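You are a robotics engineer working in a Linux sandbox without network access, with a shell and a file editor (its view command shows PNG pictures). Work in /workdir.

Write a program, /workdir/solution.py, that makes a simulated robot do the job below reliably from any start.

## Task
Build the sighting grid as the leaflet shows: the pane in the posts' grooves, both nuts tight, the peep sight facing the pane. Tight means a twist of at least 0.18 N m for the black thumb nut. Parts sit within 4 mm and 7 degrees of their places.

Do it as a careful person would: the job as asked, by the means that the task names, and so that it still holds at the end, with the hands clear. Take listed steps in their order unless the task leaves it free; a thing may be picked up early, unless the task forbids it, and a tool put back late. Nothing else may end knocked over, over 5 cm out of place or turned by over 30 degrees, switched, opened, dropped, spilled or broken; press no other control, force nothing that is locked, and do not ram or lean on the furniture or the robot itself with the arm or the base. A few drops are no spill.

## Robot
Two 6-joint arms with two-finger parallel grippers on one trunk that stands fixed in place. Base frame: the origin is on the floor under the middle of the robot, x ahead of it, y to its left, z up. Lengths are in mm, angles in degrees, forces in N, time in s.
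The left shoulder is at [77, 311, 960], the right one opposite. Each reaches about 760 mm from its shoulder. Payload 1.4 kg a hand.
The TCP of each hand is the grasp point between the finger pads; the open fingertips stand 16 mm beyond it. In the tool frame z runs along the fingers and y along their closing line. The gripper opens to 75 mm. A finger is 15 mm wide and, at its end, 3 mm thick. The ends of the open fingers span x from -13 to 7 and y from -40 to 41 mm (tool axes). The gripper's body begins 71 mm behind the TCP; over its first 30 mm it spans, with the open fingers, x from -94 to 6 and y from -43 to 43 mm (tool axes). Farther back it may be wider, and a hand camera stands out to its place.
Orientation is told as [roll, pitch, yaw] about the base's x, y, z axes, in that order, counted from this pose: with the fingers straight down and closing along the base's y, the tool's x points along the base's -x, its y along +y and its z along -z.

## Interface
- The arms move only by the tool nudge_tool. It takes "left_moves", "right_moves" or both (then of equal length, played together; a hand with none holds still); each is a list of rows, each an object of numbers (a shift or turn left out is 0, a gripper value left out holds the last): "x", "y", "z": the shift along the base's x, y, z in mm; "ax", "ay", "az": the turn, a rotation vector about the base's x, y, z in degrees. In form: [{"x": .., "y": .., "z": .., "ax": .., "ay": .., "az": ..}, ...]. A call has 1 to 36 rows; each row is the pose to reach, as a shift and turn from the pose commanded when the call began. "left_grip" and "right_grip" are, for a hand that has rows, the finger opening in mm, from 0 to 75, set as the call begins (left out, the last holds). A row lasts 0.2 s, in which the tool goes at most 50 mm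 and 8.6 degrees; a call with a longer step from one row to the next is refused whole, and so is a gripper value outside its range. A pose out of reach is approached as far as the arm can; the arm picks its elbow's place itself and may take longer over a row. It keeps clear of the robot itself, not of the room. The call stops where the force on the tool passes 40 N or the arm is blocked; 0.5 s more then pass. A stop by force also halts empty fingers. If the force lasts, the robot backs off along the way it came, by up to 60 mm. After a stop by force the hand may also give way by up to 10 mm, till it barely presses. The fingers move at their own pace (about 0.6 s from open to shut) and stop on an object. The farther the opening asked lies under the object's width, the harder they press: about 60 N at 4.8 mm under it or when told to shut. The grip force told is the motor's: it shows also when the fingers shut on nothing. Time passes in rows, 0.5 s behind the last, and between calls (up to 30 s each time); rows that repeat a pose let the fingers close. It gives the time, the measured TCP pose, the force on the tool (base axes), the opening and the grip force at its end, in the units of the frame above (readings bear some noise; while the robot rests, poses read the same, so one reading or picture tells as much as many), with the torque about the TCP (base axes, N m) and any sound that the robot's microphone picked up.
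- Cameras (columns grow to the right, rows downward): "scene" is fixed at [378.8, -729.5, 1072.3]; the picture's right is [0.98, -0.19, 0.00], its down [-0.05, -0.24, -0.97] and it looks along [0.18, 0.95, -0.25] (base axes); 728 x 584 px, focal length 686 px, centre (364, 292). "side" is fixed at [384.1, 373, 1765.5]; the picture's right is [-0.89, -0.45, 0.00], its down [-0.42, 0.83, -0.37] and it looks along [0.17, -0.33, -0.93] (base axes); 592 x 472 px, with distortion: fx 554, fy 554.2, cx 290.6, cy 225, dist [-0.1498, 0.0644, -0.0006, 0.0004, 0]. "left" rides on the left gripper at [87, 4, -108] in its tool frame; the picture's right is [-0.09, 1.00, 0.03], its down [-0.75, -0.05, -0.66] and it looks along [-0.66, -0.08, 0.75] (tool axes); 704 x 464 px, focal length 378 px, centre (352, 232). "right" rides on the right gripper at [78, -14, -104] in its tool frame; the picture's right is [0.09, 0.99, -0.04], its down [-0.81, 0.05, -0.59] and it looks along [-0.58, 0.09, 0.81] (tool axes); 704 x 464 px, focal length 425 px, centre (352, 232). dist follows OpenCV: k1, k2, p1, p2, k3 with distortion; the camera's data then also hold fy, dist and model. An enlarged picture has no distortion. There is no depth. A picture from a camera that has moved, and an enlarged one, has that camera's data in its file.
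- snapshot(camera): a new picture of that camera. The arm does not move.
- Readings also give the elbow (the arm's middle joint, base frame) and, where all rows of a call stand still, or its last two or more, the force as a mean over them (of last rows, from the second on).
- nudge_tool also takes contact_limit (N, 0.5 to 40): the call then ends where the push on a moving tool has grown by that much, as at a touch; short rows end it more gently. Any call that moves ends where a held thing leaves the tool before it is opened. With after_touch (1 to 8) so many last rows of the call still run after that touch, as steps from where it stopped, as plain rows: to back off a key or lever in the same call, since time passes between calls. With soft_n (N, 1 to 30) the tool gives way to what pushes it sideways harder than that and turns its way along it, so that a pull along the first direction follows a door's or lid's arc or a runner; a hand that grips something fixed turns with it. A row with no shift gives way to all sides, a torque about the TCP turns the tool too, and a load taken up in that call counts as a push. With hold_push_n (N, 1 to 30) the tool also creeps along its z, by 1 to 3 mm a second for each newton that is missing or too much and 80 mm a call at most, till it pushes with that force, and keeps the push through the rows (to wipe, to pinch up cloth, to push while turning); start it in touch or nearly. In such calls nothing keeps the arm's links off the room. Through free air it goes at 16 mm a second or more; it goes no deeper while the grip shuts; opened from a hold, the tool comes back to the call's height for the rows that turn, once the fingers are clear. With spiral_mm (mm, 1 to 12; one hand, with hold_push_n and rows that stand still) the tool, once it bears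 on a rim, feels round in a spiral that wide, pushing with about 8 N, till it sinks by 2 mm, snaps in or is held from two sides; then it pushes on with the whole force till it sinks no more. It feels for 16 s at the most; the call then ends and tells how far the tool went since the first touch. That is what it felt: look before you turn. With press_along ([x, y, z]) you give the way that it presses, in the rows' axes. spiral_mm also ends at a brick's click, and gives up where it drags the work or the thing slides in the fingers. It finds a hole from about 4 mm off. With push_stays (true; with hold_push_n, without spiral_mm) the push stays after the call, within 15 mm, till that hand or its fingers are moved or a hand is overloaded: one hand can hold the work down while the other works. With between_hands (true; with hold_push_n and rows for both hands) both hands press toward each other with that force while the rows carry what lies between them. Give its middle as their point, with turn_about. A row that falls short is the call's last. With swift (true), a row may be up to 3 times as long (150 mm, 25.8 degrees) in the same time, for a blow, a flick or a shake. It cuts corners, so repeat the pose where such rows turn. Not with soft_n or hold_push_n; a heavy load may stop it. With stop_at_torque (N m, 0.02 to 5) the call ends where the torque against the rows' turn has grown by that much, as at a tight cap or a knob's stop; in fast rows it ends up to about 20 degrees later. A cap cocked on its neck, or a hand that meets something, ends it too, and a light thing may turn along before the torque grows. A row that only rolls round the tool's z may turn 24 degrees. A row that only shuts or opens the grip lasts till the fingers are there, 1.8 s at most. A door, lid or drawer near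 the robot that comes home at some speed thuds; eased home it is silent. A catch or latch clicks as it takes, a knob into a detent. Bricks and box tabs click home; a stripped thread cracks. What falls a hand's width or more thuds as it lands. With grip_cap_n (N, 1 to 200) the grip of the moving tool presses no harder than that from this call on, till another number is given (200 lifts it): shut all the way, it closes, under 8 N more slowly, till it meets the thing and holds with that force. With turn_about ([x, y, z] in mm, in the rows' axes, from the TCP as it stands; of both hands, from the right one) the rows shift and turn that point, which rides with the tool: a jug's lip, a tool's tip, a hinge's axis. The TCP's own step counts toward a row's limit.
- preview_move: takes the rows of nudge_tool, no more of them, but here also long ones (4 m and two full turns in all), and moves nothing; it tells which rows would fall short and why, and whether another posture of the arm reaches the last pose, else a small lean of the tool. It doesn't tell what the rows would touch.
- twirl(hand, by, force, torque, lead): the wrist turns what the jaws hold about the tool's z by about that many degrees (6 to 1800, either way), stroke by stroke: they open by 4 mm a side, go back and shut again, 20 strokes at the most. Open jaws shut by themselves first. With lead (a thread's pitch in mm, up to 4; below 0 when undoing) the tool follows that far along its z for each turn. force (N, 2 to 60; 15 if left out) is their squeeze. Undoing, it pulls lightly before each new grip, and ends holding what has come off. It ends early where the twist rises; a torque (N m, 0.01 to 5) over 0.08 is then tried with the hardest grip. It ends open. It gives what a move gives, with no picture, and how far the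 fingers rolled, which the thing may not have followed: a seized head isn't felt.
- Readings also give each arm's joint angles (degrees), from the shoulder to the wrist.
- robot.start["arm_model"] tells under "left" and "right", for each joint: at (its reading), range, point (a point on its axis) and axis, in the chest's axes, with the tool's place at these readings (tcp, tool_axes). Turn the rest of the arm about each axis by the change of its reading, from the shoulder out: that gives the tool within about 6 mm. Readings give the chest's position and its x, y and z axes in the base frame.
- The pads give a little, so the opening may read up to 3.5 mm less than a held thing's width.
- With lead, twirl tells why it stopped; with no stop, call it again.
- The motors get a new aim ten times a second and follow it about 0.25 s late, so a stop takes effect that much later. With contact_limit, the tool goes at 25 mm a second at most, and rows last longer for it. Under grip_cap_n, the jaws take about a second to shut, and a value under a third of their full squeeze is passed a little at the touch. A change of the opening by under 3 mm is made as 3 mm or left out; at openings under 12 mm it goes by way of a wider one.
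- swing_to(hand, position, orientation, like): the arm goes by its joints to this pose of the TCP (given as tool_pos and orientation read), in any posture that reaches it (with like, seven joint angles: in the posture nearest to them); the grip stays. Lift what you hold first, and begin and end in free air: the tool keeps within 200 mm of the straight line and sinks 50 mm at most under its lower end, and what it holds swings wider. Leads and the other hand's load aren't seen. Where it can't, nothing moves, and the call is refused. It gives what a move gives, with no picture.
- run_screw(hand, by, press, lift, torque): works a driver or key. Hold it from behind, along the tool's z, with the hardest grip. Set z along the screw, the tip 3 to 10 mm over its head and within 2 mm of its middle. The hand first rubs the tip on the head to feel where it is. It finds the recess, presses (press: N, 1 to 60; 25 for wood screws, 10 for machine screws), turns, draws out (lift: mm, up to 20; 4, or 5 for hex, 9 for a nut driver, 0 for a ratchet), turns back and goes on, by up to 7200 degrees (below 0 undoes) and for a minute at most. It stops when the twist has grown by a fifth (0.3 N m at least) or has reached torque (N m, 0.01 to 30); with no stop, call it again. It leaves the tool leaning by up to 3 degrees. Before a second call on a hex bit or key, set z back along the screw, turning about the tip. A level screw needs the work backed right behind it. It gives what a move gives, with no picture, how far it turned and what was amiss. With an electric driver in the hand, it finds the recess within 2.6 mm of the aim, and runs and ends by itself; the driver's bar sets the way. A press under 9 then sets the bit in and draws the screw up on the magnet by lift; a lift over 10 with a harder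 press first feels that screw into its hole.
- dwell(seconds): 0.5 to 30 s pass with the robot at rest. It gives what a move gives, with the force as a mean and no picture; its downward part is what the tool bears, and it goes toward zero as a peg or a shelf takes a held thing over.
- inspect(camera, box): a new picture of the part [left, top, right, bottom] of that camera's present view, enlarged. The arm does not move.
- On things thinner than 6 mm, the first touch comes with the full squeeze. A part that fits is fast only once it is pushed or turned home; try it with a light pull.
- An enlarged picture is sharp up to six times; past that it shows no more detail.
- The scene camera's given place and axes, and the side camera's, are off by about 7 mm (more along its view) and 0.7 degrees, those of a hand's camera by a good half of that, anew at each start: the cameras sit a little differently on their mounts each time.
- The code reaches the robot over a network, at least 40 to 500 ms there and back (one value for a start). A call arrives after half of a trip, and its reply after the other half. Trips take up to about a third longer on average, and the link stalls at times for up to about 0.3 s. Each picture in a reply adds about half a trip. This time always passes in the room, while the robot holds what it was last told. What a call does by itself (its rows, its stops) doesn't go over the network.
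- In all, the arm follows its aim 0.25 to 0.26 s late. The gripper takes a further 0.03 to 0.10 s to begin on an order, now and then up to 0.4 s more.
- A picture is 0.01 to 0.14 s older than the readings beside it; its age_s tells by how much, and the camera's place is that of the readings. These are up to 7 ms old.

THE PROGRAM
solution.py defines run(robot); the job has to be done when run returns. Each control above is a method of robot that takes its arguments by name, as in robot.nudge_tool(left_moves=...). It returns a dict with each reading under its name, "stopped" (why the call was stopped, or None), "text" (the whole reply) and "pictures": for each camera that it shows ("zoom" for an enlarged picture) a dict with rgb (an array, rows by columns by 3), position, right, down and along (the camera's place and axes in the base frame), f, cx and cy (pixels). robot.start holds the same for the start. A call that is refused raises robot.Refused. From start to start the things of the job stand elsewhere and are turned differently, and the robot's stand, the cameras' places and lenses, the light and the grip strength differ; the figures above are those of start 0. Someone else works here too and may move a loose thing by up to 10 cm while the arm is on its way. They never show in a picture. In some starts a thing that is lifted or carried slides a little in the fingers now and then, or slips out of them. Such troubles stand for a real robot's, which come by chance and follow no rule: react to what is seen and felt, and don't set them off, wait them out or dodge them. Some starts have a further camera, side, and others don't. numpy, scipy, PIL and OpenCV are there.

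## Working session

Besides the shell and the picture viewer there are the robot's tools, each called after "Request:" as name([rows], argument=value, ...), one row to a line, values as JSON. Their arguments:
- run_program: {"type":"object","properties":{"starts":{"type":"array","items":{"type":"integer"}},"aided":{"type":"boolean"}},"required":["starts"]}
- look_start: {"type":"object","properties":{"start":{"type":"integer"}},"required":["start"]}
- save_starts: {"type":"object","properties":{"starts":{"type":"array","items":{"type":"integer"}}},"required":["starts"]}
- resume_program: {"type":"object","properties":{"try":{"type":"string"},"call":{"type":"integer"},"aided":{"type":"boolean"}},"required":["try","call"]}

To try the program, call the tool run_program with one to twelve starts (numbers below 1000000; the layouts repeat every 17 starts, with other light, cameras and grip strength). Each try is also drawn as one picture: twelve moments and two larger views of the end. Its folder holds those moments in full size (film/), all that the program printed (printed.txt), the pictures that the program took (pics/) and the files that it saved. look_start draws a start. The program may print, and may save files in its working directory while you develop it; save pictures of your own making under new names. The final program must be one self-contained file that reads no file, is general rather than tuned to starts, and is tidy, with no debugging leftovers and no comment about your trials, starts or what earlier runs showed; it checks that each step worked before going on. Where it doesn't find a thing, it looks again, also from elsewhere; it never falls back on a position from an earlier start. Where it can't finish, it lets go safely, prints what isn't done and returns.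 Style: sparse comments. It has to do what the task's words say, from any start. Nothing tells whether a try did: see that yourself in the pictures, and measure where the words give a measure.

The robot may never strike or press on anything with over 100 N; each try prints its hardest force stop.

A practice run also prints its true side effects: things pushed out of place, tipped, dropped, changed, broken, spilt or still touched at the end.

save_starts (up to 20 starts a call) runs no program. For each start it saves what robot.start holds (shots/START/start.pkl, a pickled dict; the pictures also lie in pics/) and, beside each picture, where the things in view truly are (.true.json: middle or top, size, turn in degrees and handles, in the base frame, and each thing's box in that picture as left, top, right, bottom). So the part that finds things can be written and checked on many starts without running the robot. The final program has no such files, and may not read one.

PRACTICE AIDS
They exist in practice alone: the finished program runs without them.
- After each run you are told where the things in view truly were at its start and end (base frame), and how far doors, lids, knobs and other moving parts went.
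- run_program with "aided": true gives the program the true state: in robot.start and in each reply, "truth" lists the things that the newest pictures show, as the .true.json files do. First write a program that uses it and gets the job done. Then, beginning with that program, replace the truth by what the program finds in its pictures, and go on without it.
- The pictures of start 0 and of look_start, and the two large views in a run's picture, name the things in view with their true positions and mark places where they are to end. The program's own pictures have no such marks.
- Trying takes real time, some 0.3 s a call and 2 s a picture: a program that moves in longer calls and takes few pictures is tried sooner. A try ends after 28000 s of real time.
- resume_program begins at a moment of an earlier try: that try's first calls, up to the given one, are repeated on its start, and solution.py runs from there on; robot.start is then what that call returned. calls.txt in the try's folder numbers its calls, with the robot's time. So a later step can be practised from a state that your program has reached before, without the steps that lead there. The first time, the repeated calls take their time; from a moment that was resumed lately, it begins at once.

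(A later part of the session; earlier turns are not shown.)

Request:
run_program(starts=[1015,1023,1024,1025,1026,1027,1028,1029,1030,1040], aided=true)

```text
start 1015: the program ran to its end; ended at 1097 s after 604 calls; force stops 0; side effects: none; picture: runs/048_start1015/film.png
truly, at the start (base frame, mm): grid frame base middle [403.0, -57.0, 751.0], turned -91.0 degrees; grooved post middle [343.0, -262.0, 823.0], turned -66.0 degrees; grooved post middle [404.0, -249.0, 823.0], turned -175.0 degrees; grid pane middle [363.0, 111.0, 798.0], turned -15.0 degrees; top rail middle [520.0, -83.0, 748.0], turned -95.0 degrees; sight stem middle [295.0, 41.0, 767.0], turned -37.0 degrees; peep sight middle [305.0, 244.0, 762.0], turned -150.0 degrees; black thumb nut middle [226.0, -166.0, 748.0], turned -51.0 degrees; black thumb nut middle [271.0, -81.0, 748.0], turned 158.0 degrees; pane holder middle [364.0, 113.0, 752.0], turned -105.0 degrees; wooden palm middle [446.0, 261.0, 788.0], turned -79.0 degrees; thick thumb middle [348.0, 296.0, 768.0], turned -77.0 degrees; post holder middle [404.0, -249.0, 751.0], turned -78.0 degrees; brass column middle [465.0, -357.0, 817.0], turned -36.0 degrees; column holder middle [465.0, -357.0, 754.0], turned -36.0 degrees; prism arm middle [268.0, -410.0, 755.0], turned -116.0 degrees
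truly, at the end (base frame, mm): grid frame base middle [403.0, -57.0, 751.0], turned -91.0 degrees; grooved post middle [452.0, 17.0, 824.0], turned -94.0 degrees; grooved post middle [450.0, -131.0, 824.0], turned 86.0 degrees; grid pane middle [451.0, -57.0, 816.0], turned -90.0 degrees; top rail middle [451.0, -57.0, 880.0], turned -91.0 degrees; sight stem middle [351.0, -56.0, 773.0], turned -1.0 degrees; peep sight middle [351.0, -55.0, 810.0], turned 89.0 degrees; black thumb nut middle [450.0, -131.0, 895.0], turned -90.0 degrees; black thumb nut middle [452.0, 17.0, 895.0], turned 173.0 degrees; prism arm middle [268.0, -410.0, 755.0], turned -116.0 degrees; wrist stand middle [359.0, 513.0, 771.0], turned -48.0 degrees; thick thumb middle [348.0, 296.0, 768.0], turned -77.0 degrees; brass column middle [465.0, -357.0, 817.0], turned -36.0 degrees; lucida board middle [374.0, -627.0, 768.0], turned -88.0 degrees; wooden palm middle [446.0, 261.0, 788.0], turned -79.0 degrees; column holder middle [465.0, -357.0, 754.0], turned -36.0 degrees
The sighting grid is built and both nuts are tight. rss 349

start 1023: the program ran to its end; ended at 1132 s after 622 calls; force stops 0; side effects: none; picture: runs/048_start1023/film.png
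truly, at the start (base frame, mm): grid frame base middle [370.0, 143.0, 760.0], turned -89.0 degrees; grooved post middle [469.0, -97.0, 831.0], turned -126.0 degrees; grooved post middle [419.0, -60.0, 831.0], turned 66.0 degrees; grid pane middle [330.0, 298.0, 807.0], turned 176.0 degrees; top rail middle [218.0, 142.0, 756.0], turned -85.0 degrees; sight stem middle [369.0, 355.0, 775.0], turned 40.0 degrees; peep sight middle [223.0, 341.0, 771.0], turned 115.0 degrees; black thumb nut middle [175.0, 119.0, 757.0], turned 167.0 degrees; black thumb nut middle [267.0, -72.0, 757.0], turned 112.0 degrees; brass column middle [409.0, -214.0, 826.0], turned -58.0 degrees; pane holder middle [330.0, 296.0, 761.0], turned 86.0 degrees; prism arm middle [233.0, -255.0, 763.0], turned -51.0 degrees; column holder middle [409.0, -214.0, 763.0], turned -58.0 degrees; lucida board middle [380.0, -442.0, 777.0], turned -68.0 degrees; wooden palm middle [402.0, 452.0, 796.0], turned -91.0 degrees; post holder middle [419.0, -60.0, 759.0], turned 54.0 degrees
truly, at the end (base frame, mm): grid frame base middle [370.0, 143.0, 760.0], turned -89.0 degrees; grooved post middle [416.0, 218.0, 832.0], turned -91.0 degrees; grooved post middle [419.0, 70.0, 832.0], turned 88.0 degrees; grid pane middle [418.0, 144.0, 825.0], turned 92.0 degrees; top rail middle [418.0, 145.0, 888.0], turned 92.0 degrees; sight stem middle [318.0, 142.0, 781.0], turned -90.0 degrees; peep sight middle [318.0, 142.0, 819.0], turned 90.0 degrees; black thumb nut middle [419.0, 71.0, 904.0], turned -89.0 degrees; black thumb nut middle [416.0, 218.0, 904.0], turned 175.0 degrees; wooden palm middle [402.0, 452.0, 796.0], turned -91.0 degrees; thick thumb middle [355.0, 527.0, 777.0], turned -102.0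 degrees; lucida board middle [380.0, -442.0, 777.0], turned -68.0 degrees; pane holder middle [330.0, 296.0, 761.0], turned 87.0 degrees; prism arm middle [233.0, -255.0, 763.0], turned -51.0 degrees; brass column middle [409.0, -214.0, 826.0], turned -58.0 degrees; column holder middle [409.0, -214.0, 763.0], turned -58.0 degrees
The sighting grid is built and both nuts are tight. rss 345

start 1024: the program ran to its end; ended at 1500 s after 750 calls; force stops 0; side effects: none; picture: runs/048_start1024/film.png
truly, at the start (base frame, mm): grid frame base middle [542.0, -91.0, 743.0], turned -104.0 degrees; grooved post middle [464.0, 97.0, 814.0], turned 82.0 degrees; grooved post middle [526.0, 88.0, 814.0], turned -86.0 degrees; grid pane middle [447.0, -271.0, 790.0], turned 4.0 degrees; top rail middle [346.0, -53.0, 739.0], turned -127.0 degrees; sight stem middle [369.0, 63.0, 758.0], turned 169.0 degrees; peep sight middle [319.0, 110.0, 754.0], turned -149.0 degrees; black thumb nut middle [455.0, -385.0, 740.0], turned -87.0 degrees; black thumb nut middle [381.0, -178.0, 740.0], turned -159.0 degrees; post holder middle [526.0, 88.0, 742.0], turned -98.0 degrees; pane holder middle [447.0, -269.0, 744.0], turned -86.0 degrees; thick thumb middle [505.0, 304.0, 760.0], turned -126.0 degrees; wooden palm middle [578.0, 305.0, 779.0], turned -121.0 degrees; prism arm middle [374.0, -430.0, 746.0], turned -125.0 degrees; wrist stand middle [532.0, 405.0, 763.0], turned -86.0 degrees; brass column middle [565.0, -436.0, 809.0], turned -96.0 degrees
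truly, at the end (base frame, mm): grid frame base middle [540.0, -88.0, 743.0], turned -106.0 degrees; grooved post middle [566.0, -173.0, 815.0], turned 71.0 degrees; grooved post middle [607.0, -30.0, 815.0], turned -108.0 degrees; grid pane middle [587.0, -102.0, 808.0], turned 74.0 degrees; top rail middle [586.0, -101.0, 871.0], turned -106.0 degrees; sight stem middle [490.0, -74.0, 764.0], turned 74.0 degrees; peep sight middle [490.0, -74.0, 802.0], turned -106.0 degrees; black thumb nut middle [607.0, -30.0, 887.0], turned -75.0 degrees; black thumb nut middle [566.0, -173.0, 887.0], turned -178.0 degrees; prism arm middle [374.0, -430.0, 746.0], turned -125.0 degrees; thick thumb middle [505.0, 304.0, 760.0], turned -126.0 degrees; brass column middle [565.0, -436.0, 809.0], turned -96.0 degrees; wrist stand middle [532.0, 405.0, 763.0], turned -86.0 degrees; pane holder middle [447.0, -269.0, 744.0], turned -86.0 degrees; lucida board middle [459.0, -647.0, 760.0], turned -82.0 degrees; long finger joint middle [558.0, 574.0, 767.0], turned -104.0 degrees
The sighting grid is built and both nuts are tight. rss 333

start 1025: the program ran to its end; ended at 1059 s after 655 calls; force stops 0; side effects: none; picture: runs/048_start1025/film.png
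truly, at the start (base frame, mm): grid frame base middle [484.0, -19.0, 753.0], turned 84.0 degrees; grooved post middle [432.0, 143.0, 824.0], turned -167.0 degrees; grooved post middle [494.0, 144.0, 824.0], turned -167.0 degrees; grid pane middle [561.0, -221.0, 800.0], turned -34.0 degrees; top rail middle [362.0, -21.0, 749.0], turned -97.0 degrees; sight stem middle [289.0, 165.0, 768.0], turned 36.0 degrees; peep sight middle [503.0, 199.0, 763.0], turned 19.0 degrees; black thumb nut middle [353.0, -212.0, 750.0], turned 76.0 degrees; black thumb nut middle [390.0, -290.0, 750.0], turned -73.0 degrees; thick thumb middle [404.0, 292.0, 770.0], turned -134.0 degrees; post holder middle [494.0, 144.0, 752.0], turned -89.0 degrees; wooden palm middle [524.0, 296.0, 789.0], turned -134.0 degrees; brass column middle [523.0, -348.0, 819.0], turned -137.0 degrees; pane holder middle [562.0, -220.0, 754.0], turned -124.0 degrees; column holder middle [523.0, -348.0, 756.0], turned -137.0 degrees; prism arm middle [317.0, -436.0, 756.0], turned -43.0 degrees
truly, at the end (base frame, mm): grid frame base middle [489.0, -17.0, 753.0], turned 80.0 degrees; grooved post middle [430.0, -82.0, 825.0], turned 78.0 degrees; grooved post middle [454.0, 64.0, 825.0], turned -102.0 degrees; grid pane middle [442.0, -8.0, 818.0], turned 81.0 degrees; top rail middle [442.0, -10.0, 881.0], turned -99.0 degrees; sight stem middle [541.0, -25.0, 774.0], turned -9.0 degrees; peep sight middle [541.0, -25.0, 811.0], turned 81.0 degrees; black thumb nut middle [430.0, -82.0, 897.0], turned 36.0 degrees; black thumb nut middle [454.0, 64.0, 897.0], turned -24.0 degrees; prism arm middle [317.0, -436.0, 756.0], turned -43.0 degrees; thick thumb middle [404.0, 292.0, 770.0], turned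 -134.0 degrees; brass column middle [523.0, -348.0, 819.0], turned -137.0 degrees; lucida board middle [452.0, -594.0, 770.0], turned -56.0 degrees; column holder middle [523.0, -348.0, 756.0], turned -137.0 degrees; wooden palm middle [524.0, 296.0, 789.0], turned -134.0 degrees; wrist stand middle [563.0, 526.0, 773.0], turned -139.0 degrees
The sighting grid is built and both nuts are tight. rss 349

start 1026: the program ran to its end; ended at 1266 s after 665 calls; force stops 0; side effects: none; picture: runs/048_start1026/film.png
truly, at the start (base frame, mm): grid frame base middle [551.0, 4.0, 747.0], turned -106.0 degrees; grooved post middle [428.0, -218.0, 819.0], turned 168.0 degrees; grooved post middle [485.0, -244.0, 819.0], turned 66.0 degrees; grid pane middle [535.0, 181.0, 794.0], turned -5.0 degrees; top rail middle [424.0, -57.0, 744.0], turned -101.0 degrees; sight stem middle [328.0, 117.0, 763.0], turned 69.0 degrees; peep sight middle [508.0, 260.0, 758.0], turned -132.0 degrees; black thumb nut middle [316.0, -95.0, 744.0], turned 119.0 degrees; black thumb nut middle [314.0, -235.0, 744.0], turned 85.0 degrees; post holder middle [485.0, -244.0, 747.0], turned -114.0 degrees; prism arm middle [348.0, -376.0, 751.0], turned -76.0 degrees; brass column middle [546.0, -406.0, 813.0], turned -108.0 degrees; column holder middle [546.0, -406.0, 750.0], turned -108.0 degrees; pane holder middle [535.0, 183.0, 748.0], turned -95.0 degrees; thick thumb middle [449.0, 408.0, 764.0], turned -36.0 degrees; lucida board middle [460.0, -578.0, 764.0], turned -51.0 degrees
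truly, at the end (base frame, mm): grid frame base middle [551.0, 3.0, 747.0], turned -107.0 degrees; grooved post middle [619.0, 61.0, 820.0], turned -109.0 degrees; grooved post middle [576.0, -81.0, 820.0], turned 70.0 degrees; grid pane middle [597.0, -10.0, 812.0], turned 74.0 degrees; top rail middle [598.0, -11.0, 876.0], turned -107.0 degrees; sight stem middle [501.0, 18.0, 769.0], turned 74.0 degrees; peep sight middle [501.0, 18.0, 806.0], turned -106.0 degrees; black thumb nut middle [619.0, 61.0, 891.0], turned 143.0 degrees; black thumb nut middle [576.0, -81.0, 891.0], turned 10.0 degrees; prism arm middle [348.0, -376.0, 751.0], turned -76.0 degrees; thick thumb middle [449.0, 408.0, 764.0], turned -36.0 degrees; brass column middle [546.0, -406.0, 813.0], turned -108.0 degrees; lucida board middle [460.0, -578.0, 764.0], turned -51.0 degrees; column holder middle [546.0, -406.0, 750.0], turned -108.0 degrees; post holder middle [480.0, -238.0, 747.0], turned -113.0 degrees; wooden palm middle [583.0, 389.0, 784.0], turned -80.0 degrees
The sighting grid is built and both nuts are tight. rss 344

start 1027: the program ran to its end; ended at 1093 s after 607 calls; force stops 0; side effects: none; picture: runs/048_start1027/film.png
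truly, at the start (base frame, mm): grid frame base middle [396.0, 36.0, 755.0], turned -88.0 degrees; grooved post middle [296.0, 198.0, 827.0], turned 118.0 degrees; grooved post middle [351.0, 227.0, 827.0], turned 128.0 degrees; grid pane middle [369.0, -145.0, 802.0], turned 18.0 degrees; top rail middle [227.0, -53.0, 752.0], turned -92.0 degrees; sight stem middle [502.0, -51.0, 771.0], turned -175.0 degrees; peep sight middle [237.0, 108.0, 766.0], turned -130.0 degrees; black thumb nut middle [281.0, -18.0, 752.0], turned -54.0 degrees; black thumb nut middle [509.0, -119.0, 752.0], turned 70.0 degrees; post holder middle [351.0, 227.0, 755.0], turned -62.0 degrees; thick thumb middle [332.0, 343.0, 772.0], turned -38.0 degrees; pane holder middle [368.0, -143.0, 756.0], turned -72.0 degrees; wooden palm middle [464.0, 356.0, 792.0], turned -59.0 degrees; brass column middle [429.0, -377.0, 821.0], turned -101.0 degrees; prism arm middle [240.0, -384.0, 759.0], turned -23.0 degrees; column holder middle [429.0, -377.0, 758.0], turned -101.0 degrees
truly, at the end (base frame, mm): grid frame base middle [395.0, 35.0, 755.0], turned -89.0 degrees; grooved post middle [442.0, 110.0, 828.0], turned -92.0 degrees; grooved post middle [445.0, -37.0, 828.0], turned 88.0 degrees; grid pane middle [444.0, 36.0, 820.0], turned 92.0 degrees; top rail middle [444.0, 37.0, 884.0], turned -89.0 degrees; sight stem middle [343.0, 35.0, 777.0], turned 1.0 degrees; peep sight middle [343.0, 35.0, 814.0], turned -90.0 degrees; black thumb nut middle [442.0, 110.0, 899.0], turned 2.0 degrees; black thumb nut middle [445.0, -37.0, 899.0], turned 42.0 degrees; brass column middle [429.0, -377.0, 821.0], turned -101.0 degrees; prism arm middle [240.0, -384.0, 759.0], turned -23.0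 degrees; thick thumb middle [332.0, 343.0, 772.0], turned -38.0 degrees; wrist stand middle [357.0, 575.0, 775.0], turned -117.0 degrees; column holder middle [429.0, -377.0, 758.0], turned -101.0 degrees; lucida board middle [412.0, -565.0, 772.0], turned -85.0 degrees; wooden palm middle [464.0, 356.0, 792.0], turned -59.0 degrees
The sighting grid is built and both nuts are tight. rss 343

start 1028: the program ran to its end; ended at 1161 s after 636 calls; force stops 0; side effects: none; picture: runs/048_start1028/film.png
truly, at the start (base frame, mm): grid frame base middle [435.0, 157.0, 746.0], turned -69.0 degrees; grooved post middle [307.0, 272.0, 818.0], turned 39.0 degrees; grooved post middle [356.0, 310.0, 818.0], turned 140.0 degrees; grid pane middle [512.0, -34.0, 793.0], turned 14.0 degrees; top rail middle [342.0, -89.0, 743.0], turned -88.0 degrees; sight stem middle [556.0, 451.0, 762.0], turned 173.0 degrees; peep sight middle [582.0, 232.0, 757.0], turned 8.0 degrees; black thumb nut middle [408.0, -76.0, 743.0], turned 164.0 degrees; black thumb nut middle [323.0, 41.0, 743.0], turned 74.0 degrees; post holder middle [356.0, 310.0, 746.0], turned -52.0 degrees; thick thumb middle [305.0, 540.0, 763.0], turned -103.0 degrees; pane holder middle [511.0, -32.0, 747.0], turned -76.0 degrees; brass column middle [519.0, -178.0, 812.0], turned -28.0 degrees; column holder middle [519.0, -178.0, 749.0], turned -28.0 degrees; prism arm middle [395.0, -283.0, 750.0], turned -68.0 degrees; wooden palm middle [525.0, 541.0, 783.0], turned -87.0 degrees
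truly, at the end (base frame, mm): grid frame base middle [435.0, 158.0, 746.0], turned -69.0 degrees; grooved post middle [453.0, 244.0, 819.0], turned -72.0 degrees; grooved post middle [507.0, 106.0, 819.0], turned 108.0 degrees; grid pane middle [479.0, 176.0, 811.0], turned -68.0 degrees; top rail middle [480.0, 175.0, 875.0], turned -68.0 degrees; sight stem middle [386.0, 139.0, 768.0], turned 112.0 degrees; peep sight middle [386.0, 139.0, 805.0], turned -65.0 degrees; black thumb nut middle [507.0, 106.0, 890.0], turned 155.0 degrees; black thumb nut middle [453.0, 244.0, 890.0], turned 103.0 degrees; thick thumb middle [305.0, 540.0, 763.0], turned -103.0 degrees; post holder middle [355.0, 311.0, 746.0], turned -52.0 degrees; prism arm middle [395.0, -283.0, 750.0], turned -68.0 degrees; wooden palm middle [525.0, 541.0, 783.0], turned -89.0 degrees; wrist stand middle [442.0, 685.0, 766.0], turned -95.0 degrees; brass column middle [519.0, -178.0, 812.0], turned -28.0 degrees; lucida board middle [595.0, -389.0, 763.0], turned -63.0 degrees
The sighting grid is built and both nuts are tight. rss 324

start 1029: the program ran to its end; ended at 1396 s after 648 calls; force stops 0; side effects: none; picture: runs/048_start1029/film.png
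truly, at the start (base frame, mm): grid frame base middle [476.0, -81.0, 757.0], turned -106.0 degrees; grooved post middle [432.0, 87.0, 828.0], turned -95.0 degrees; grooved post middle [492.0, 71.0, 828.0], turned 173.0 degrees; grid pane middle [540.0, -270.0, 804.0], turned 7.0 degrees; top rail middle [339.0, 108.0, 753.0], turned -102.0 degrees; sight stem middle [636.0, -76.0, 772.0], turned 64.0 degrees; peep sight middle [697.0, 195.0, 768.0], turned 11.0 degrees; black thumb nut middle [379.0, -325.0, 754.0], turned 143.0 degrees; black thumb nut middle [398.0, -233.0, 754.0], turned -34.0 degrees; prism arm middle [381.0, -400.0, 760.0], turned -138.0 degrees; lucida board middle [437.0, -621.0, 774.0], turned -80.0 degrees; brass column middle [551.0, -390.0, 823.0], turned -62.0 degrees; post holder middle [492.0, 71.0, 756.0], turned -105.0 degrees; thick thumb middle [476.0, 329.0, 774.0], turned -71.0 degrees; column holder middle [551.0, -390.0, 760.0], turned -62.0 degrees; pane holder middle [539.0, -268.0, 758.0], turned -83.0 degrees
truly, at the end (base frame, mm): grid frame base middle [476.0, -81.0, 757.0], turned -106.0 degrees; grooved post middle [543.0, -24.0, 829.0], turned -108.0 degrees; grooved post middle [502.0, -165.0, 829.0], turned 71.0 degrees; grid pane middle [522.0, -94.0, 822.0], turned 74.0 degrees; top rail middle [523.0, -95.0, 885.0], turned -106.0 degrees; sight stem middle [426.0, -66.0, 778.0], turned 74.0 degrees; peep sight middle [426.0, -66.0, 816.0], turned -106.0 degrees; black thumb nut middle [502.0, -165.0, 901.0], turned 109.0 degrees; black thumb nut middle [543.0, -24.0, 901.0], turned -46.0 degrees; prism arm middle [381.0, -400.0, 760.0], turned -138.0 degrees; brass column middle [551.0, -390.0, 823.0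], turned -62.0 degrees; thick thumb middle [476.0, 329.0, 774.0], turned -71.0 degrees; lucida board middle [437.0, -621.0, 774.0], turned -80.0 degrees; column holder middle [551.0, -390.0, 760.0], turned -62.0 degrees; wrist stand middle [538.0, 475.0, 777.0], turned -69.0 degrees; long finger joint middle [539.0, 593.0, 781.0], turned -99.0 degrees
The sighting grid is built and both nuts are tight. rss 344

start 1030: the program ran to its end; ended at 1283 s after 666 calls; force stops 0; side effects: none; picture: runs/048_start1030/film.png
truly, at the start (base frame, mm): grid frame base middle [457.0, -3.0, 760.0], turned -95.0 degrees; grooved post middle [486.0, -189.0, 832.0], turned -65.0 degrees; grooved post middle [427.0, -207.0, 832.0], turned -80.0 degrees; grid pane middle [490.0, 176.0, 807.0], turned 169.0 degrees; top rail middle [326.0, -8.0, 757.0], turned -101.0 degrees; sight stem middle [390.0, 237.0, 776.0], turned 176.0 degrees; peep sight middle [574.0, 46.0, 771.0], turned 22.0 degrees; black thumb nut middle [267.0, -18.0, 757.0], turned 97.0 degrees; black thumb nut middle [314.0, -124.0, 757.0], turned -87.0 degrees; pane holder middle [490.0, 174.0, 761.0], turned 79.0 degrees; post holder middle [427.0, -207.0, 760.0], turned 107.0 degrees; brass column middle [430.0, -356.0, 826.0], turned -74.0 degrees; wooden palm middle [476.0, 350.0, 797.0], turned -93.0 degrees; prism arm middle [313.0, -395.0, 764.0], turned -102.0 degrees; column holder middle [430.0, -356.0, 763.0], turned -74.0 degrees; thick thumb middle [387.0, 438.0, 777.0], turned -131.0 degrees
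truly, at the end (base frame, mm): grid frame base middle [452.0, 1.0, 760.0], turned -98.0 degrees; grooved post middle [489.0, -79.0, 833.0], turned 79.0 degrees; grooved post middle [510.0, 68.0, 833.0], turned -101.0 degrees; grid pane middle [500.0, -6.0, 825.0], turned 82.0 degrees; top rail middle [500.0, -6.0, 889.0], turned -98.0 degrees; sight stem middle [401.0, 8.0, 782.0], turned 172.0 degrees; peep sight middle [401.0, 8.0, 819.0], turned 81.0 degrees; black thumb nut middle [489.0, -79.0, 904.0], turned 0.0 degrees; black thumb nut middle [510.0, 68.0, 904.0], turned -74.0 degrees; prism arm middle [313.0, -395.0, 764.0], turned -102.0 degrees; brass column middle [430.0, -356.0, 826.0], turned -74.0 degrees; thick thumb middle [387.0, 438.0, 777.0], turned -131.0 degrees; column holder middle [430.0, -356.0, 763.0], turned -74.0 degrees; wooden palm middle [476.0, 350.0, 797.0], turned -93.0 degrees; wrist stand middle [423.0, 582.0, 780.0], turned -34.0 degrees; lucida board middle [460.0, -572.0, 777.0], turned -70.0 degrees
The sighting grid is built and both nuts are tight. rss 340

start 1040: the program ran to its end; ended at 1208 s after 626 calls; force stops 0; side effects: none; picture: runs/048_start1040/film.png
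truly, at the start (base frame, mm): grid frame base middle [370.0, 143.0, 747.0], turned -89.0 degrees; grooved post middle [469.0, -97.0, 819.0], turned -126.0 degrees; grooved post middle [419.0, -60.0, 819.0], turned 66.0 degrees; grid pane middle [330.0, 298.0, 794.0], turned 176.0 degrees; top rail middle [218.0, 142.0, 744.0], turned -85.0 degrees; sight stem middle [369.0, 355.0, 763.0], turned 40.0 degrees; peep sight middle [223.0, 341.0, 758.0], turned 115.0 degrees; black thumb nut middle [175.0, 119.0, 744.0], turned 167.0 degrees; black thumb nut middle [267.0, -72.0, 744.0], turned 112.0 degrees; pane holder middle [330.0, 296.0, 748.0], turned 86.0 degrees; post holder middle [419.0, -60.0, 747.0], turned 54.0 degrees; wooden palm middle [402.0, 452.0, 784.0], turned -91.0 degrees; brass column middle [409.0, -214.0, 813.0], turned -58.0 degrees; column holder middle [409.0, -214.0, 750.0], turned -58.0 degrees; prism arm middle [233.0, -255.0, 751.0], turned -51.0 degrees; leaflet middle [632.0, 204.0, 869.0], turned -76.0 degrees
truly, at the end (base frame, mm): grid frame base middle [370.0, 143.0, 747.0], turned -89.0 degrees; grooved post middle [416.0, 218.0, 820.0], turned -91.0 degrees; grooved post middle [419.0, 70.0, 820.0], turned 88.0 degrees; grid pane middle [418.0, 144.0, 812.0], turned 91.0 degrees; top rail middle [419.0, 145.0, 876.0], turned 91.0 degrees; sight stem middle [318.0, 142.0, 769.0], turned -89.0 degrees; peep sight middle [317.0, 143.0, 806.0], turned 91.0 degrees; black thumb nut middle [419.0, 70.0, 891.0], turned 92.0 degrees; black thumb nut middle [416.0, 218.0, 891.0], turned 178.0 degrees; wooden palm middle [402.0, 452.0, 784.0], turned -91.0 degrees; thick thumb middle [355.0, 527.0, 764.0], turned -102.0 degrees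; lucida board middle [380.0, -442.0, 764.0], turned -68.0 degrees; pane holder middle [330.0, 296.0, 748.0], turned 86.0 degrees; prism arm middle [233.0, -255.0, 751.0], turned -51.0 degrees; brass column middle [409.0, -214.0, 813.0], turned -58.0 degrees; column holder middle [409.0, -214.0, 750.0], turned -58.0 degrees
The sighting grid is built and both nuts are tight. rss 332
```

```bash
cd /workdir && cp -r src bak/src048 && cat build.sh && wc -l src/*.py && cat src/10_geom.py src/15_kin.py
```

```text
#!/bin/bash
# no arguments: the clean final file (trace lines stripped); with arguments: debug build
cd /workdir
python3 - "$@" <<'P'
import sys,glob,re
parts=[open(f).read().strip('\n') for f in sorted(glob.glob('src/*.py'))]
open('lib.py','w').write('\n\n\n'.join(parts)+'\n')
parts+=[open(f).read().strip('\n') for f in sys.argv[1:]]
text='\n\n\n'.join(parts)+'\n'
if len(sys.argv)==1:
    text=re.sub(r'^ *trace\(.*\n','',text,flags=re.M)
    assert 'trace' not in text and 'U6' not in text
open('solution.py','w').write(text)
P
python3 -m py_compile solution.py
   118 src/10_geom.py
    60 src/15_kin.py
   120 src/20_shapes.py
    70 src/25_parts.py
   171 src/30_vision.py
   194 src/40_belief.py
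   237 src/50_arm.py
   175 src/60_world.py
   227 src/65_search.py
   153 src/70_plan.py
    88 src/75_seats.py
    85 src/78_choice.py
   275 src/80_work.py
   101 src/85_screw.py
   160 src/87_tow.py
   247 src/90_job.py
  2481 total
"""Builds the sighting grid: posts, pane, top rail, thumb nuts, sight stem and peep sight.

Lengths are in mm and angles in radians. Poses are 4 x 4 matrices in the base frame.
"""
import collections
import contextlib
import functools
import itertools

import cv2
import numpy as np
from scipy import ndimage
from scipy.linalg import block_diag
from scipy.spatial import ConvexHull
from scipy.spatial.distance import cdist
from scipy.spatial.transform import Rotation

DEG = np.pi / 180
UP = np.array([0.0, 0.0, 1.0])
FINGERS_DOWN = np.diag([-1.0, 1.0, -1.0])


def rot(axis, angle):
    """Rotation matrices about a coordinate axis, for one angle or an array of them."""
    angle = np.asarray(angle, float)
    i, j = (axis + 1) % 3, (axis + 2) % 3
    R = np.zeros(angle.shape + (3, 3))
    R[..., axis, axis] = 1
    R[..., i, i] = R[..., j, j] = np.cos(angle)
    R[..., j, i] = np.sin(angle)
    R[..., i, j] = -np.sin(angle)
    return R


def pose(p=(0, 0, 0), R=np.eye(3)):
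    p, R = np.asarray(p, float), np.asarray(R, float)
    T = np.zeros(np.broadcast_shapes(p.shape[:-1], R.shape[:-2]) + (4, 4))
    T[..., :3, :3], T[..., :3, 3], T[..., 3, 3] = R, p, 1
    return T


def upright(x, y, z, yaw=0.0):
    return pose(np.stack(np.broadcast_arrays(x, y, z), -1), rot(2, yaw))


def inv(T):
    Rt = np.swapaxes(T[..., :3, :3], -1, -2)
    return pose(-(Rt @ T[..., :3, 3:])[..., 0], Rt)


def apply(T, points):
    return points @ np.swapaxes(T[..., :3, :3], -1, -2) + T[..., None, :3, 3]


def at(T, point):
    return T[..., :3, :3] @ np.asarray(point, float) + T[..., :3, 3]


def exp_rot(v):
    return cv2.Rodrigues(np.asarray(v, float))[0]


def log_rot(R):
    return Rotation.from_matrix(R).as_rotvec()


def moved(T, step):
    """T shifted by step[:3] and turned about its own origin by step[3:], in the outer frame."""
    return pose(T[:3, 3] + step[:3], exp_rot(step[3:]) @ T[:3, :3])


def step_between(A, B):
    return np.r_[B[:3, 3] - A[:3, 3], log_rot(B[:3, :3] @ A[:3, :3].T)]


def lever(d):
    """Turns a step about one point into the same step about a point that lies d farther."""
    A = np.eye(6)
    A[:3, 3:] = [[0, d[2], -d[1]], [-d[2], 0, d[0]], [d[1], -d[0], 0]]
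    return A


def axes_of(T):
    return np.kron(np.eye(2), T[:3, :3])


def spread(mm, degrees):
    return np.r_[np.ones(3) * mm, np.ones(3) * degrees * DEG]


def shifted(T, shift):
    return pose(T[..., :3, 3] + shift, T[..., :3, :3])


def yaw_of(T):
    return np.arctan2(T[..., 1, 0], T[..., 0, 0])


def tilt_of(T):
    return np.arccos(np.clip(T[..., 2, 2], -1, 1))


def wrap(angle, period=2 * np.pi):
    return (angle + period / 2) % period - period / 2


def norm(v):
    return np.linalg.norm(v, axis=-1)


def unit(v):
    return v / np.maximum(norm(v), 1e-9)[..., None]


def batchwise(function, points):
    """One value for each point, worked out a few thousand at a time to spare memory."""
    flat = points.reshape(-1, 3)
    return np.concatenate([function(batch) for batch in np.array_split(flat, len(flat) // 6000 + 1)]).reshape(points.shape[:-1])
class Chain:
    """Kinematics of one arm, with both arms' joints counted in the right arm's sense."""

    def __init__(self, start, side):
        model = start["arm_model"][side]
        joints = [0, 1, 3, 4, 5, 6]
        mirror = 1 if side == "right" else -1
        self.sense = np.array([mirror, 1, 1, 1, mirror, mirror])
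        self.zero = np.array([0, 0, 0, 0, 90, 0])
        point, axis = np.array(model["point"])[joints], np.array(model["axis"])[joints]
        ends = self.from_readings(np.array(model["range"]).T)
        self.low, self.high = ends.min(0), ends.max(0)
        wrist = point[4] + axis[4] * ((point[5] - point[4]) @ axis[4])
        upper, fore = point[2] - point[1], point[3] - point[2]
        self.root = np.round(np.r_[point[0, :2], point[1, 2]] + start["chest position"])
        self.offset = norm(point[1, :2] - point[0, :2])
        self.upper, self.fore, self.link = norm(upper), norm(fore), norm(wrist - point[3])
        self.bend = self.from_readings(model["at"])[2] - np.arccos(unit(upper) @ unit(fore))
        self.tool = np.array(model["tool_axes"]) @ (model["tcp"] - wrist)

    def from_readings(self, angles):
        return (np.asarray(angles, float)[..., [0, 1, 3, 4, 5, 6]] - self.zero) * self.sense * DEG

    def frames(self, q):
        """The frames of the six links and of the tool, stacked along the third last axis."""
        q = np.asarray(q, float)
        steps = [pose(self.root, rot(2, q[..., 0])),
                 pose((self.offset, 0, 0), rot(1, q[..., 1])),
                 pose((0, 0, self.upper), rot(1, q[..., 2] - self.bend)),
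                 pose((0, 0, self.fore), rot(1, q[..., 3] + self.bend)),
                 pose((0, 0, self.link), rot(0, q[..., 4])),
                 pose((0, 0, 0), rot(2, q[..., 5])),
                 pose(self.tool)]
        return np.stack(list(itertools.accumulate(steps, np.matmul)), axis=-3)

    def forward(self, q):
        return self.frames(q)[..., 6, :, :]

    def jacobian(self, q):
        F = self.frames(q)
        axes = F[range(6), :3, [2, 1, 1, 1, 0, 2]]
        return np.c_[np.cross(axes, F[6, :3, 3] - F[:6, :3, 3]), axes].T

    def inverse(self, T):
        """Joint angles for tool poses, and the angle they leave to the nearest limit."""
        R = T[..., :3, :3]
        wrist = T[..., :3, 3] - R @ self.tool - self.root
        turn = np.arctan2(wrist[..., 1], wrist[..., 0])
        L = rot(2, -turn) @ R
        pitch = np.arctan2(L[..., 0, 2], L[..., 2, 2]) % (2 * np.pi)
        lean = -np.arcsin(np.clip(L[..., 1, 2], -1, 1))
        roll = np.arctan2(L[..., 1, 0], L[..., 1, 1])
        out = norm(wrist[..., :2]) - self.offset - self.link * np.sin(pitch)
        up = wrist[..., 2] - self.link * np.cos(pitch)
        cos = (out ** 2 + up ** 2 - self.upper ** 2 - self.fore ** 2) / (2 * self.upper * self.fore)
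        elbow = np.arccos(np.clip(cos, -1, 1))
        shoulder = np.arctan2(out, up) - np.arctan2(self.fore * np.sin(elbow), self.upper + self.fore * np.cos(elbow))
        q = np.stack([turn, shoulder, elbow + self.bend, pitch - shoulder - elbow - self.bend, lean, roll], -1)
        room = np.minimum(q - self.low, self.high - q).min(-1)
        return q, np.minimum(room, np.where(cos < 1, elbow, 1 - cos) - 12 * DEG)
```

```bash
cd /workdir && cat src/20_shapes.py src/25_parts.py
```

```text
def square(w, d=None, x=0.0, y=0.0):
    return np.array([[1, -1], [1, 1], [-1, 1], [-1, -1]]) * [w / 2, (d or w) / 2] + [x, y]


def circle(diameter, x=0.0, y=0.0, sides=24):
    a = np.arange(sides) * 2 * np.pi / sides
    return np.c_[np.cos(a), np.sin(a)] * diameter / 2 * (1 + (np.pi / sides) ** 2 / 3) + [x, y]


def rings(outline, low, high, T):
    return [apply(T, np.c_[outline, np.full(len(outline), z)]) for z in (low, high)]


class Solid:
    """The convex hull of some corners."""

    def __init__(self, corners):
        self.corners = np.asarray(corners, float)
        self.planes = np.unique(ConvexHull(self.corners).equations.round(6), axis=0)

    def outside(self, points):
        """How far each point is outside, at the least."""
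        return (points @ self.planes[:, :3].T + self.planes[:, 3]).max(-1)

    def blocks(self, eye, points, margin):
        """Whether it lies between the eye and each point."""
        normal, offset = self.planes[:, :3], self.planes[:, 3] - margin
        a, b = normal @ eye + offset, points @ normal.T + offset
        t = a / np.where(np.abs(a - b) < 1e-9, 1e-9, a - b)
        enter = np.where((a > 0) & (b <= 0), t, 0).max(1)
        leave = np.where((a <= 0) & (b > 0), t, 1).min(1)
        return (enter < leave) & ~((a > 0) & (b > 0)).any(1)


class Shape:
    """A part as solids, and as points along the edges that a camera can see."""

    SPACING = 0.8

    def __init__(self, colour, period=2 * np.pi):
        self.colour, self.period = colour, period
        self.solids, self.boxes, self.holes, self.rests, self.marks, self.berths = [], [], [], [], [], []
        self.edges = np.zeros((0, 17))

    def add(self, outline, low, high, T=np.eye(4), plain=False):
        """A prism. A plain one shows only its contour."""
        return self.fill(outline, low, high, T).draw(outline, low, high, T, plain)

    def fill(self, outline, low, high, T):
        """The room that a prism takes."""
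        corners = np.vstack(rings(outline, low, high, T))
        self.boxes.append((corners.min(0), corners.max(0)))
        self.solids.append(Solid(corners))
        return self

    def draw(self, outline, low, high, T, plain, dark=False):
        """The edges of a prism. Those of a dark one count only against a lighter ground."""
        bottom, top = rings(outline, low, high, T)
        sides = unit(np.cross(np.roll(bottom, -1, 0) - bottom, top - bottom))
        for i in range(len(outline)):
            j = (i + 1) % len(outline)
            edges = [(bottom[i], bottom[j], -T[:3, 2], plain), (top[i], top[j], T[:3, 2], plain)]
            if np.cross(sides[i], sides[j]) @ T[:3, 2] > 0:
                edges.append((bottom[j], top[j], sides[j], plain or len(outline) > 12))
            for a, b, face, faint in edges:
                self.line(a, b, sides[i], face, faint, dark * -(sides[i] + face))
        return self

    def hole(self, outline, z):
        """The rim of a dark opening in a top face."""
        ring = np.c_[outline, np.full(len(outline), z)]
        self.holes.append(ring.mean(0))
        for a, b in zip(ring, np.roll(ring, -1, 0)):
            self.line(a, b, UP, UP, False, unit(np.cross(UP, b - a)))
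        return self

    def mark(self, point, normal, aside):
        """A dark spot on a face, which is lighter to both sides of it. It tells which way round the part is."""
        self.marks.append(np.array([point, normal, aside], float))
        return self

    def resting(self, period, about_x=0, about_y=0):
        """A way to lie on the table, which looks the same again after a turn by period."""
        R = rot(0, about_x * DEG) @ rot(1, about_y * DEG)
        self.rests.append((pose((*-(R @ self.middle)[:2], -(self.corners @ R[2]).min(initial=0)), R), period))
        return self

    def line(self, a, b, face1, face2, plain, dark=(0, 0, 0)):
        n = max(1, round(norm(b - a) / self.SPACING))
        points = a + (b - a) * ((np.arange(n) + 0.5) / n)[:, None]
        rest = np.r_[unit(b - a), face1, face2, dark, plain, norm(b - a) / n]
        self.edges = np.vstack([self.edges, np.c_[points, np.tile(rest, (n, 1))]])

    def corners(self):
        return np.vstack([s.corners for s in self.solids])

    def middle(self):
        return (self.corners.min(0) + self.corners.max(0)) / 2

    def radius(self):
        return norm(self.corners - self.middle).max()

    def sketch(self):
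        """A few points that span the part."""
        points = self.edges[:, :3]
        return points[np.unique(np.round(points / 12), axis=0, return_index=True)[1]]

    def core(self):
        """A few points well inside the part."""
        points = np.random.default_rng(0).uniform(self.corners.min(0), self.corners.max(0), (2000, 3))
        depth = -np.min([solid.outside(points) for solid in self.solids], 0)
        points, chosen = points[depth > max(1, 0.15 * depth.max())], [0]
        while len(chosen) < 32:
            chosen.append(cdist(points, points[chosen]).min(1).argmax())
        return points[chosen] + 0.08 * (self.middle - points[chosen])
BASE_TOP = 22.0
POST_X, POST_Y, STEM_Y = 74.0, 48.0, -52.0
TENON, POST_TOP, THREAD_TOP, STUD_TOP = 16.0, 126.0, 147.5, 155.0
PANE_HEIGHT, RAIL_HEIGHT, NUT_HEIGHT = 108.0, 15.0, 16.0
STEM_TOP, PIN_TOP = 42.0, 53.0
ON_EDGE = pose(R=rot(0, np.pi / 2))
IN_PANE = pose((0, 0, PANE_HEIGHT / 2)) @ ON_EDGE
GROOVED = np.array([[12, -12], [12, -2.2], [6.2, -2.2], [6.2, 2.2], [12, 2.2], [12, 12], [-12, 12], [-12, -12]])

BASE = (Shape("wood").add(square(200, 150), 0, BASE_TOP)
        .hole(square(17.2, x=POST_X, y=POST_Y), BASE_TOP)
        .hole(square(17.2, x=-POST_X, y=POST_Y), BASE_TOP)
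        .hole(square(12.9, y=STEM_Y), BASE_TOP))
POST = (Shape("wood").add(GROOVED, TENON, POST_TOP)
        .add(square(16), 0.6, TENON, plain=True)
        .add(circle(5.8), POST_TOP, STUD_TOP - 0.5, plain=True))
PANE = (Shape("black", np.pi)
        .draw(square(134, PANE_HEIGHT), -1.5, 1.5, IN_PANE, plain=True, dark=True)
        .draw(square(116.6, 94.8)[::-1], -1.5, 1.5, IN_PANE, plain=True, dark=True)
        .fill(square(8.7, PANE_HEIGHT, x=62.65), -1.5, 1.5, IN_PANE).fill(square(134, 6.6, y=50.7), -1.5, 1.5, IN_PANE)
        .fill(square(8.7, PANE_HEIGHT, x=-62.65), -1.5, 1.5, IN_PANE).fill(square(134, 6.6, y=-50.7), -1.5, 1.5, IN_PANE)
        .fill(square(104, 82), -0.5, 0.5, IN_PANE))
RAIL = (Shape("wood", np.pi).add(square(176, 24), 0, RAIL_HEIGHT)
        .hole(circle(7.6, POST_X), RAIL_HEIGHT).hole(circle(7.6, -POST_X), RAIL_HEIGHT))
NUT = (Shape("black", 0).add(circle(25.7), 5.8, NUT_HEIGHT - 0.8).add(circle(15.8), 0, 5.8, plain=True)
       .hole(circle(6.8), NUT_HEIGHT))
STEM = (Shape("wood", np.pi / 2).add(square(17.7), TENON + 0.4, STEM_TOP - 0.4)
        .add(square(11.8), 0.6, TENON + 0.4, plain=True)
        .add(square(8), STEM_TOP - 0.4, PIN_TOP - 0.5, plain=True))
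PEEP = Shape("brass", np.pi).add(square(18), 0, 16.8).add(circle(28.2, y=30), -2, 2, ON_EDGE)
HOLDER = Shape("white", np.pi).add(square(56, 176), 0, 21)
STAND = Shape("white", np.pi).add(square(60, 156), 0, 24)
TRUNK = (Shape("black").add(square(245, 880, x=42.5), 795, 880).add(square(110, 100, x=-5), 880, 1700)
         .add(square(110, 100, 65, 300), 880, 1000).add(square(110, 100, 65, -300), 880, 1000))

for spot in ((POST_X, POST_Y), (-POST_X, POST_Y), (0, STEM_Y)):
    BASE.mark((*spot, BASE_TOP), UP, (16, 0, 0))
for level in range(40, 125, 12):
    POST.mark((12, 0, level), (1, 0, 0), (0, 7, 0))

HOLDER.berths = [(POST, pose((0, y, 5))) for y in (-62, 0, 62)]
STAND.berths = [(PANE, upright(0, 0, 4, np.pi / 2))]

BASE.resting(np.pi)
HOLDER.resting(np.pi)
STAND.resting(np.pi)
POST.resting(2 * np.pi, about_y=90)
RAIL.resting(np.pi)
NUT.resting(0).resting(0, 180).resting(2 * np.pi, 90).resting(2 * np.pi, 41)
STEM.resting(np.pi / 2).resting(2 * np.pi, 90)
PEEP.resting(np.pi).resting(2 * np.pi, 97).resting(2 * np.pi, about_y=80.5)

FINGER_BACK = np.array([[7, 2.3, 15], [7, 4.5, 4], [7, 6.1, -8], [7, 12.7, -25], [7, 21.6, -46], [7, 24.7, -60]])
FINGER_SLOPE = np.array([[7, 0, 16], [-4.6, 0, 16], [-10.3, 0, 10], [-18.7, 0, 0], [-26.9, 0, -13], [-43.8, 0, -38]])


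def finger_shape(side):
    """A finger, with its pad in the plane y = 0."""
    shape, mirror = Shape("black"), np.array([1.0, side, 1.0])
    x, y, _ = np.eye(3)
    for line, faces in ((FINGER_BACK * mirror, (x, x)), (FINGER_SLOPE * mirror, (y, -y))):
        for a, b in zip(line, line[1:]):
            shape.line(a, b, *faces, False)
    root = [[7, 0, -62], [-66, 0, -62], [-66, 12, -62]]
    shape.solids.append(Solid(np.vstack([FINGER_BACK, FINGER_SLOPE, root]) * mirror))
    return shape


FINGERS = {side: finger_shape(side) for side in (1, -1)}
PALM = Shape("black").add(square(106, 90, x=-44), -90, -59)
```

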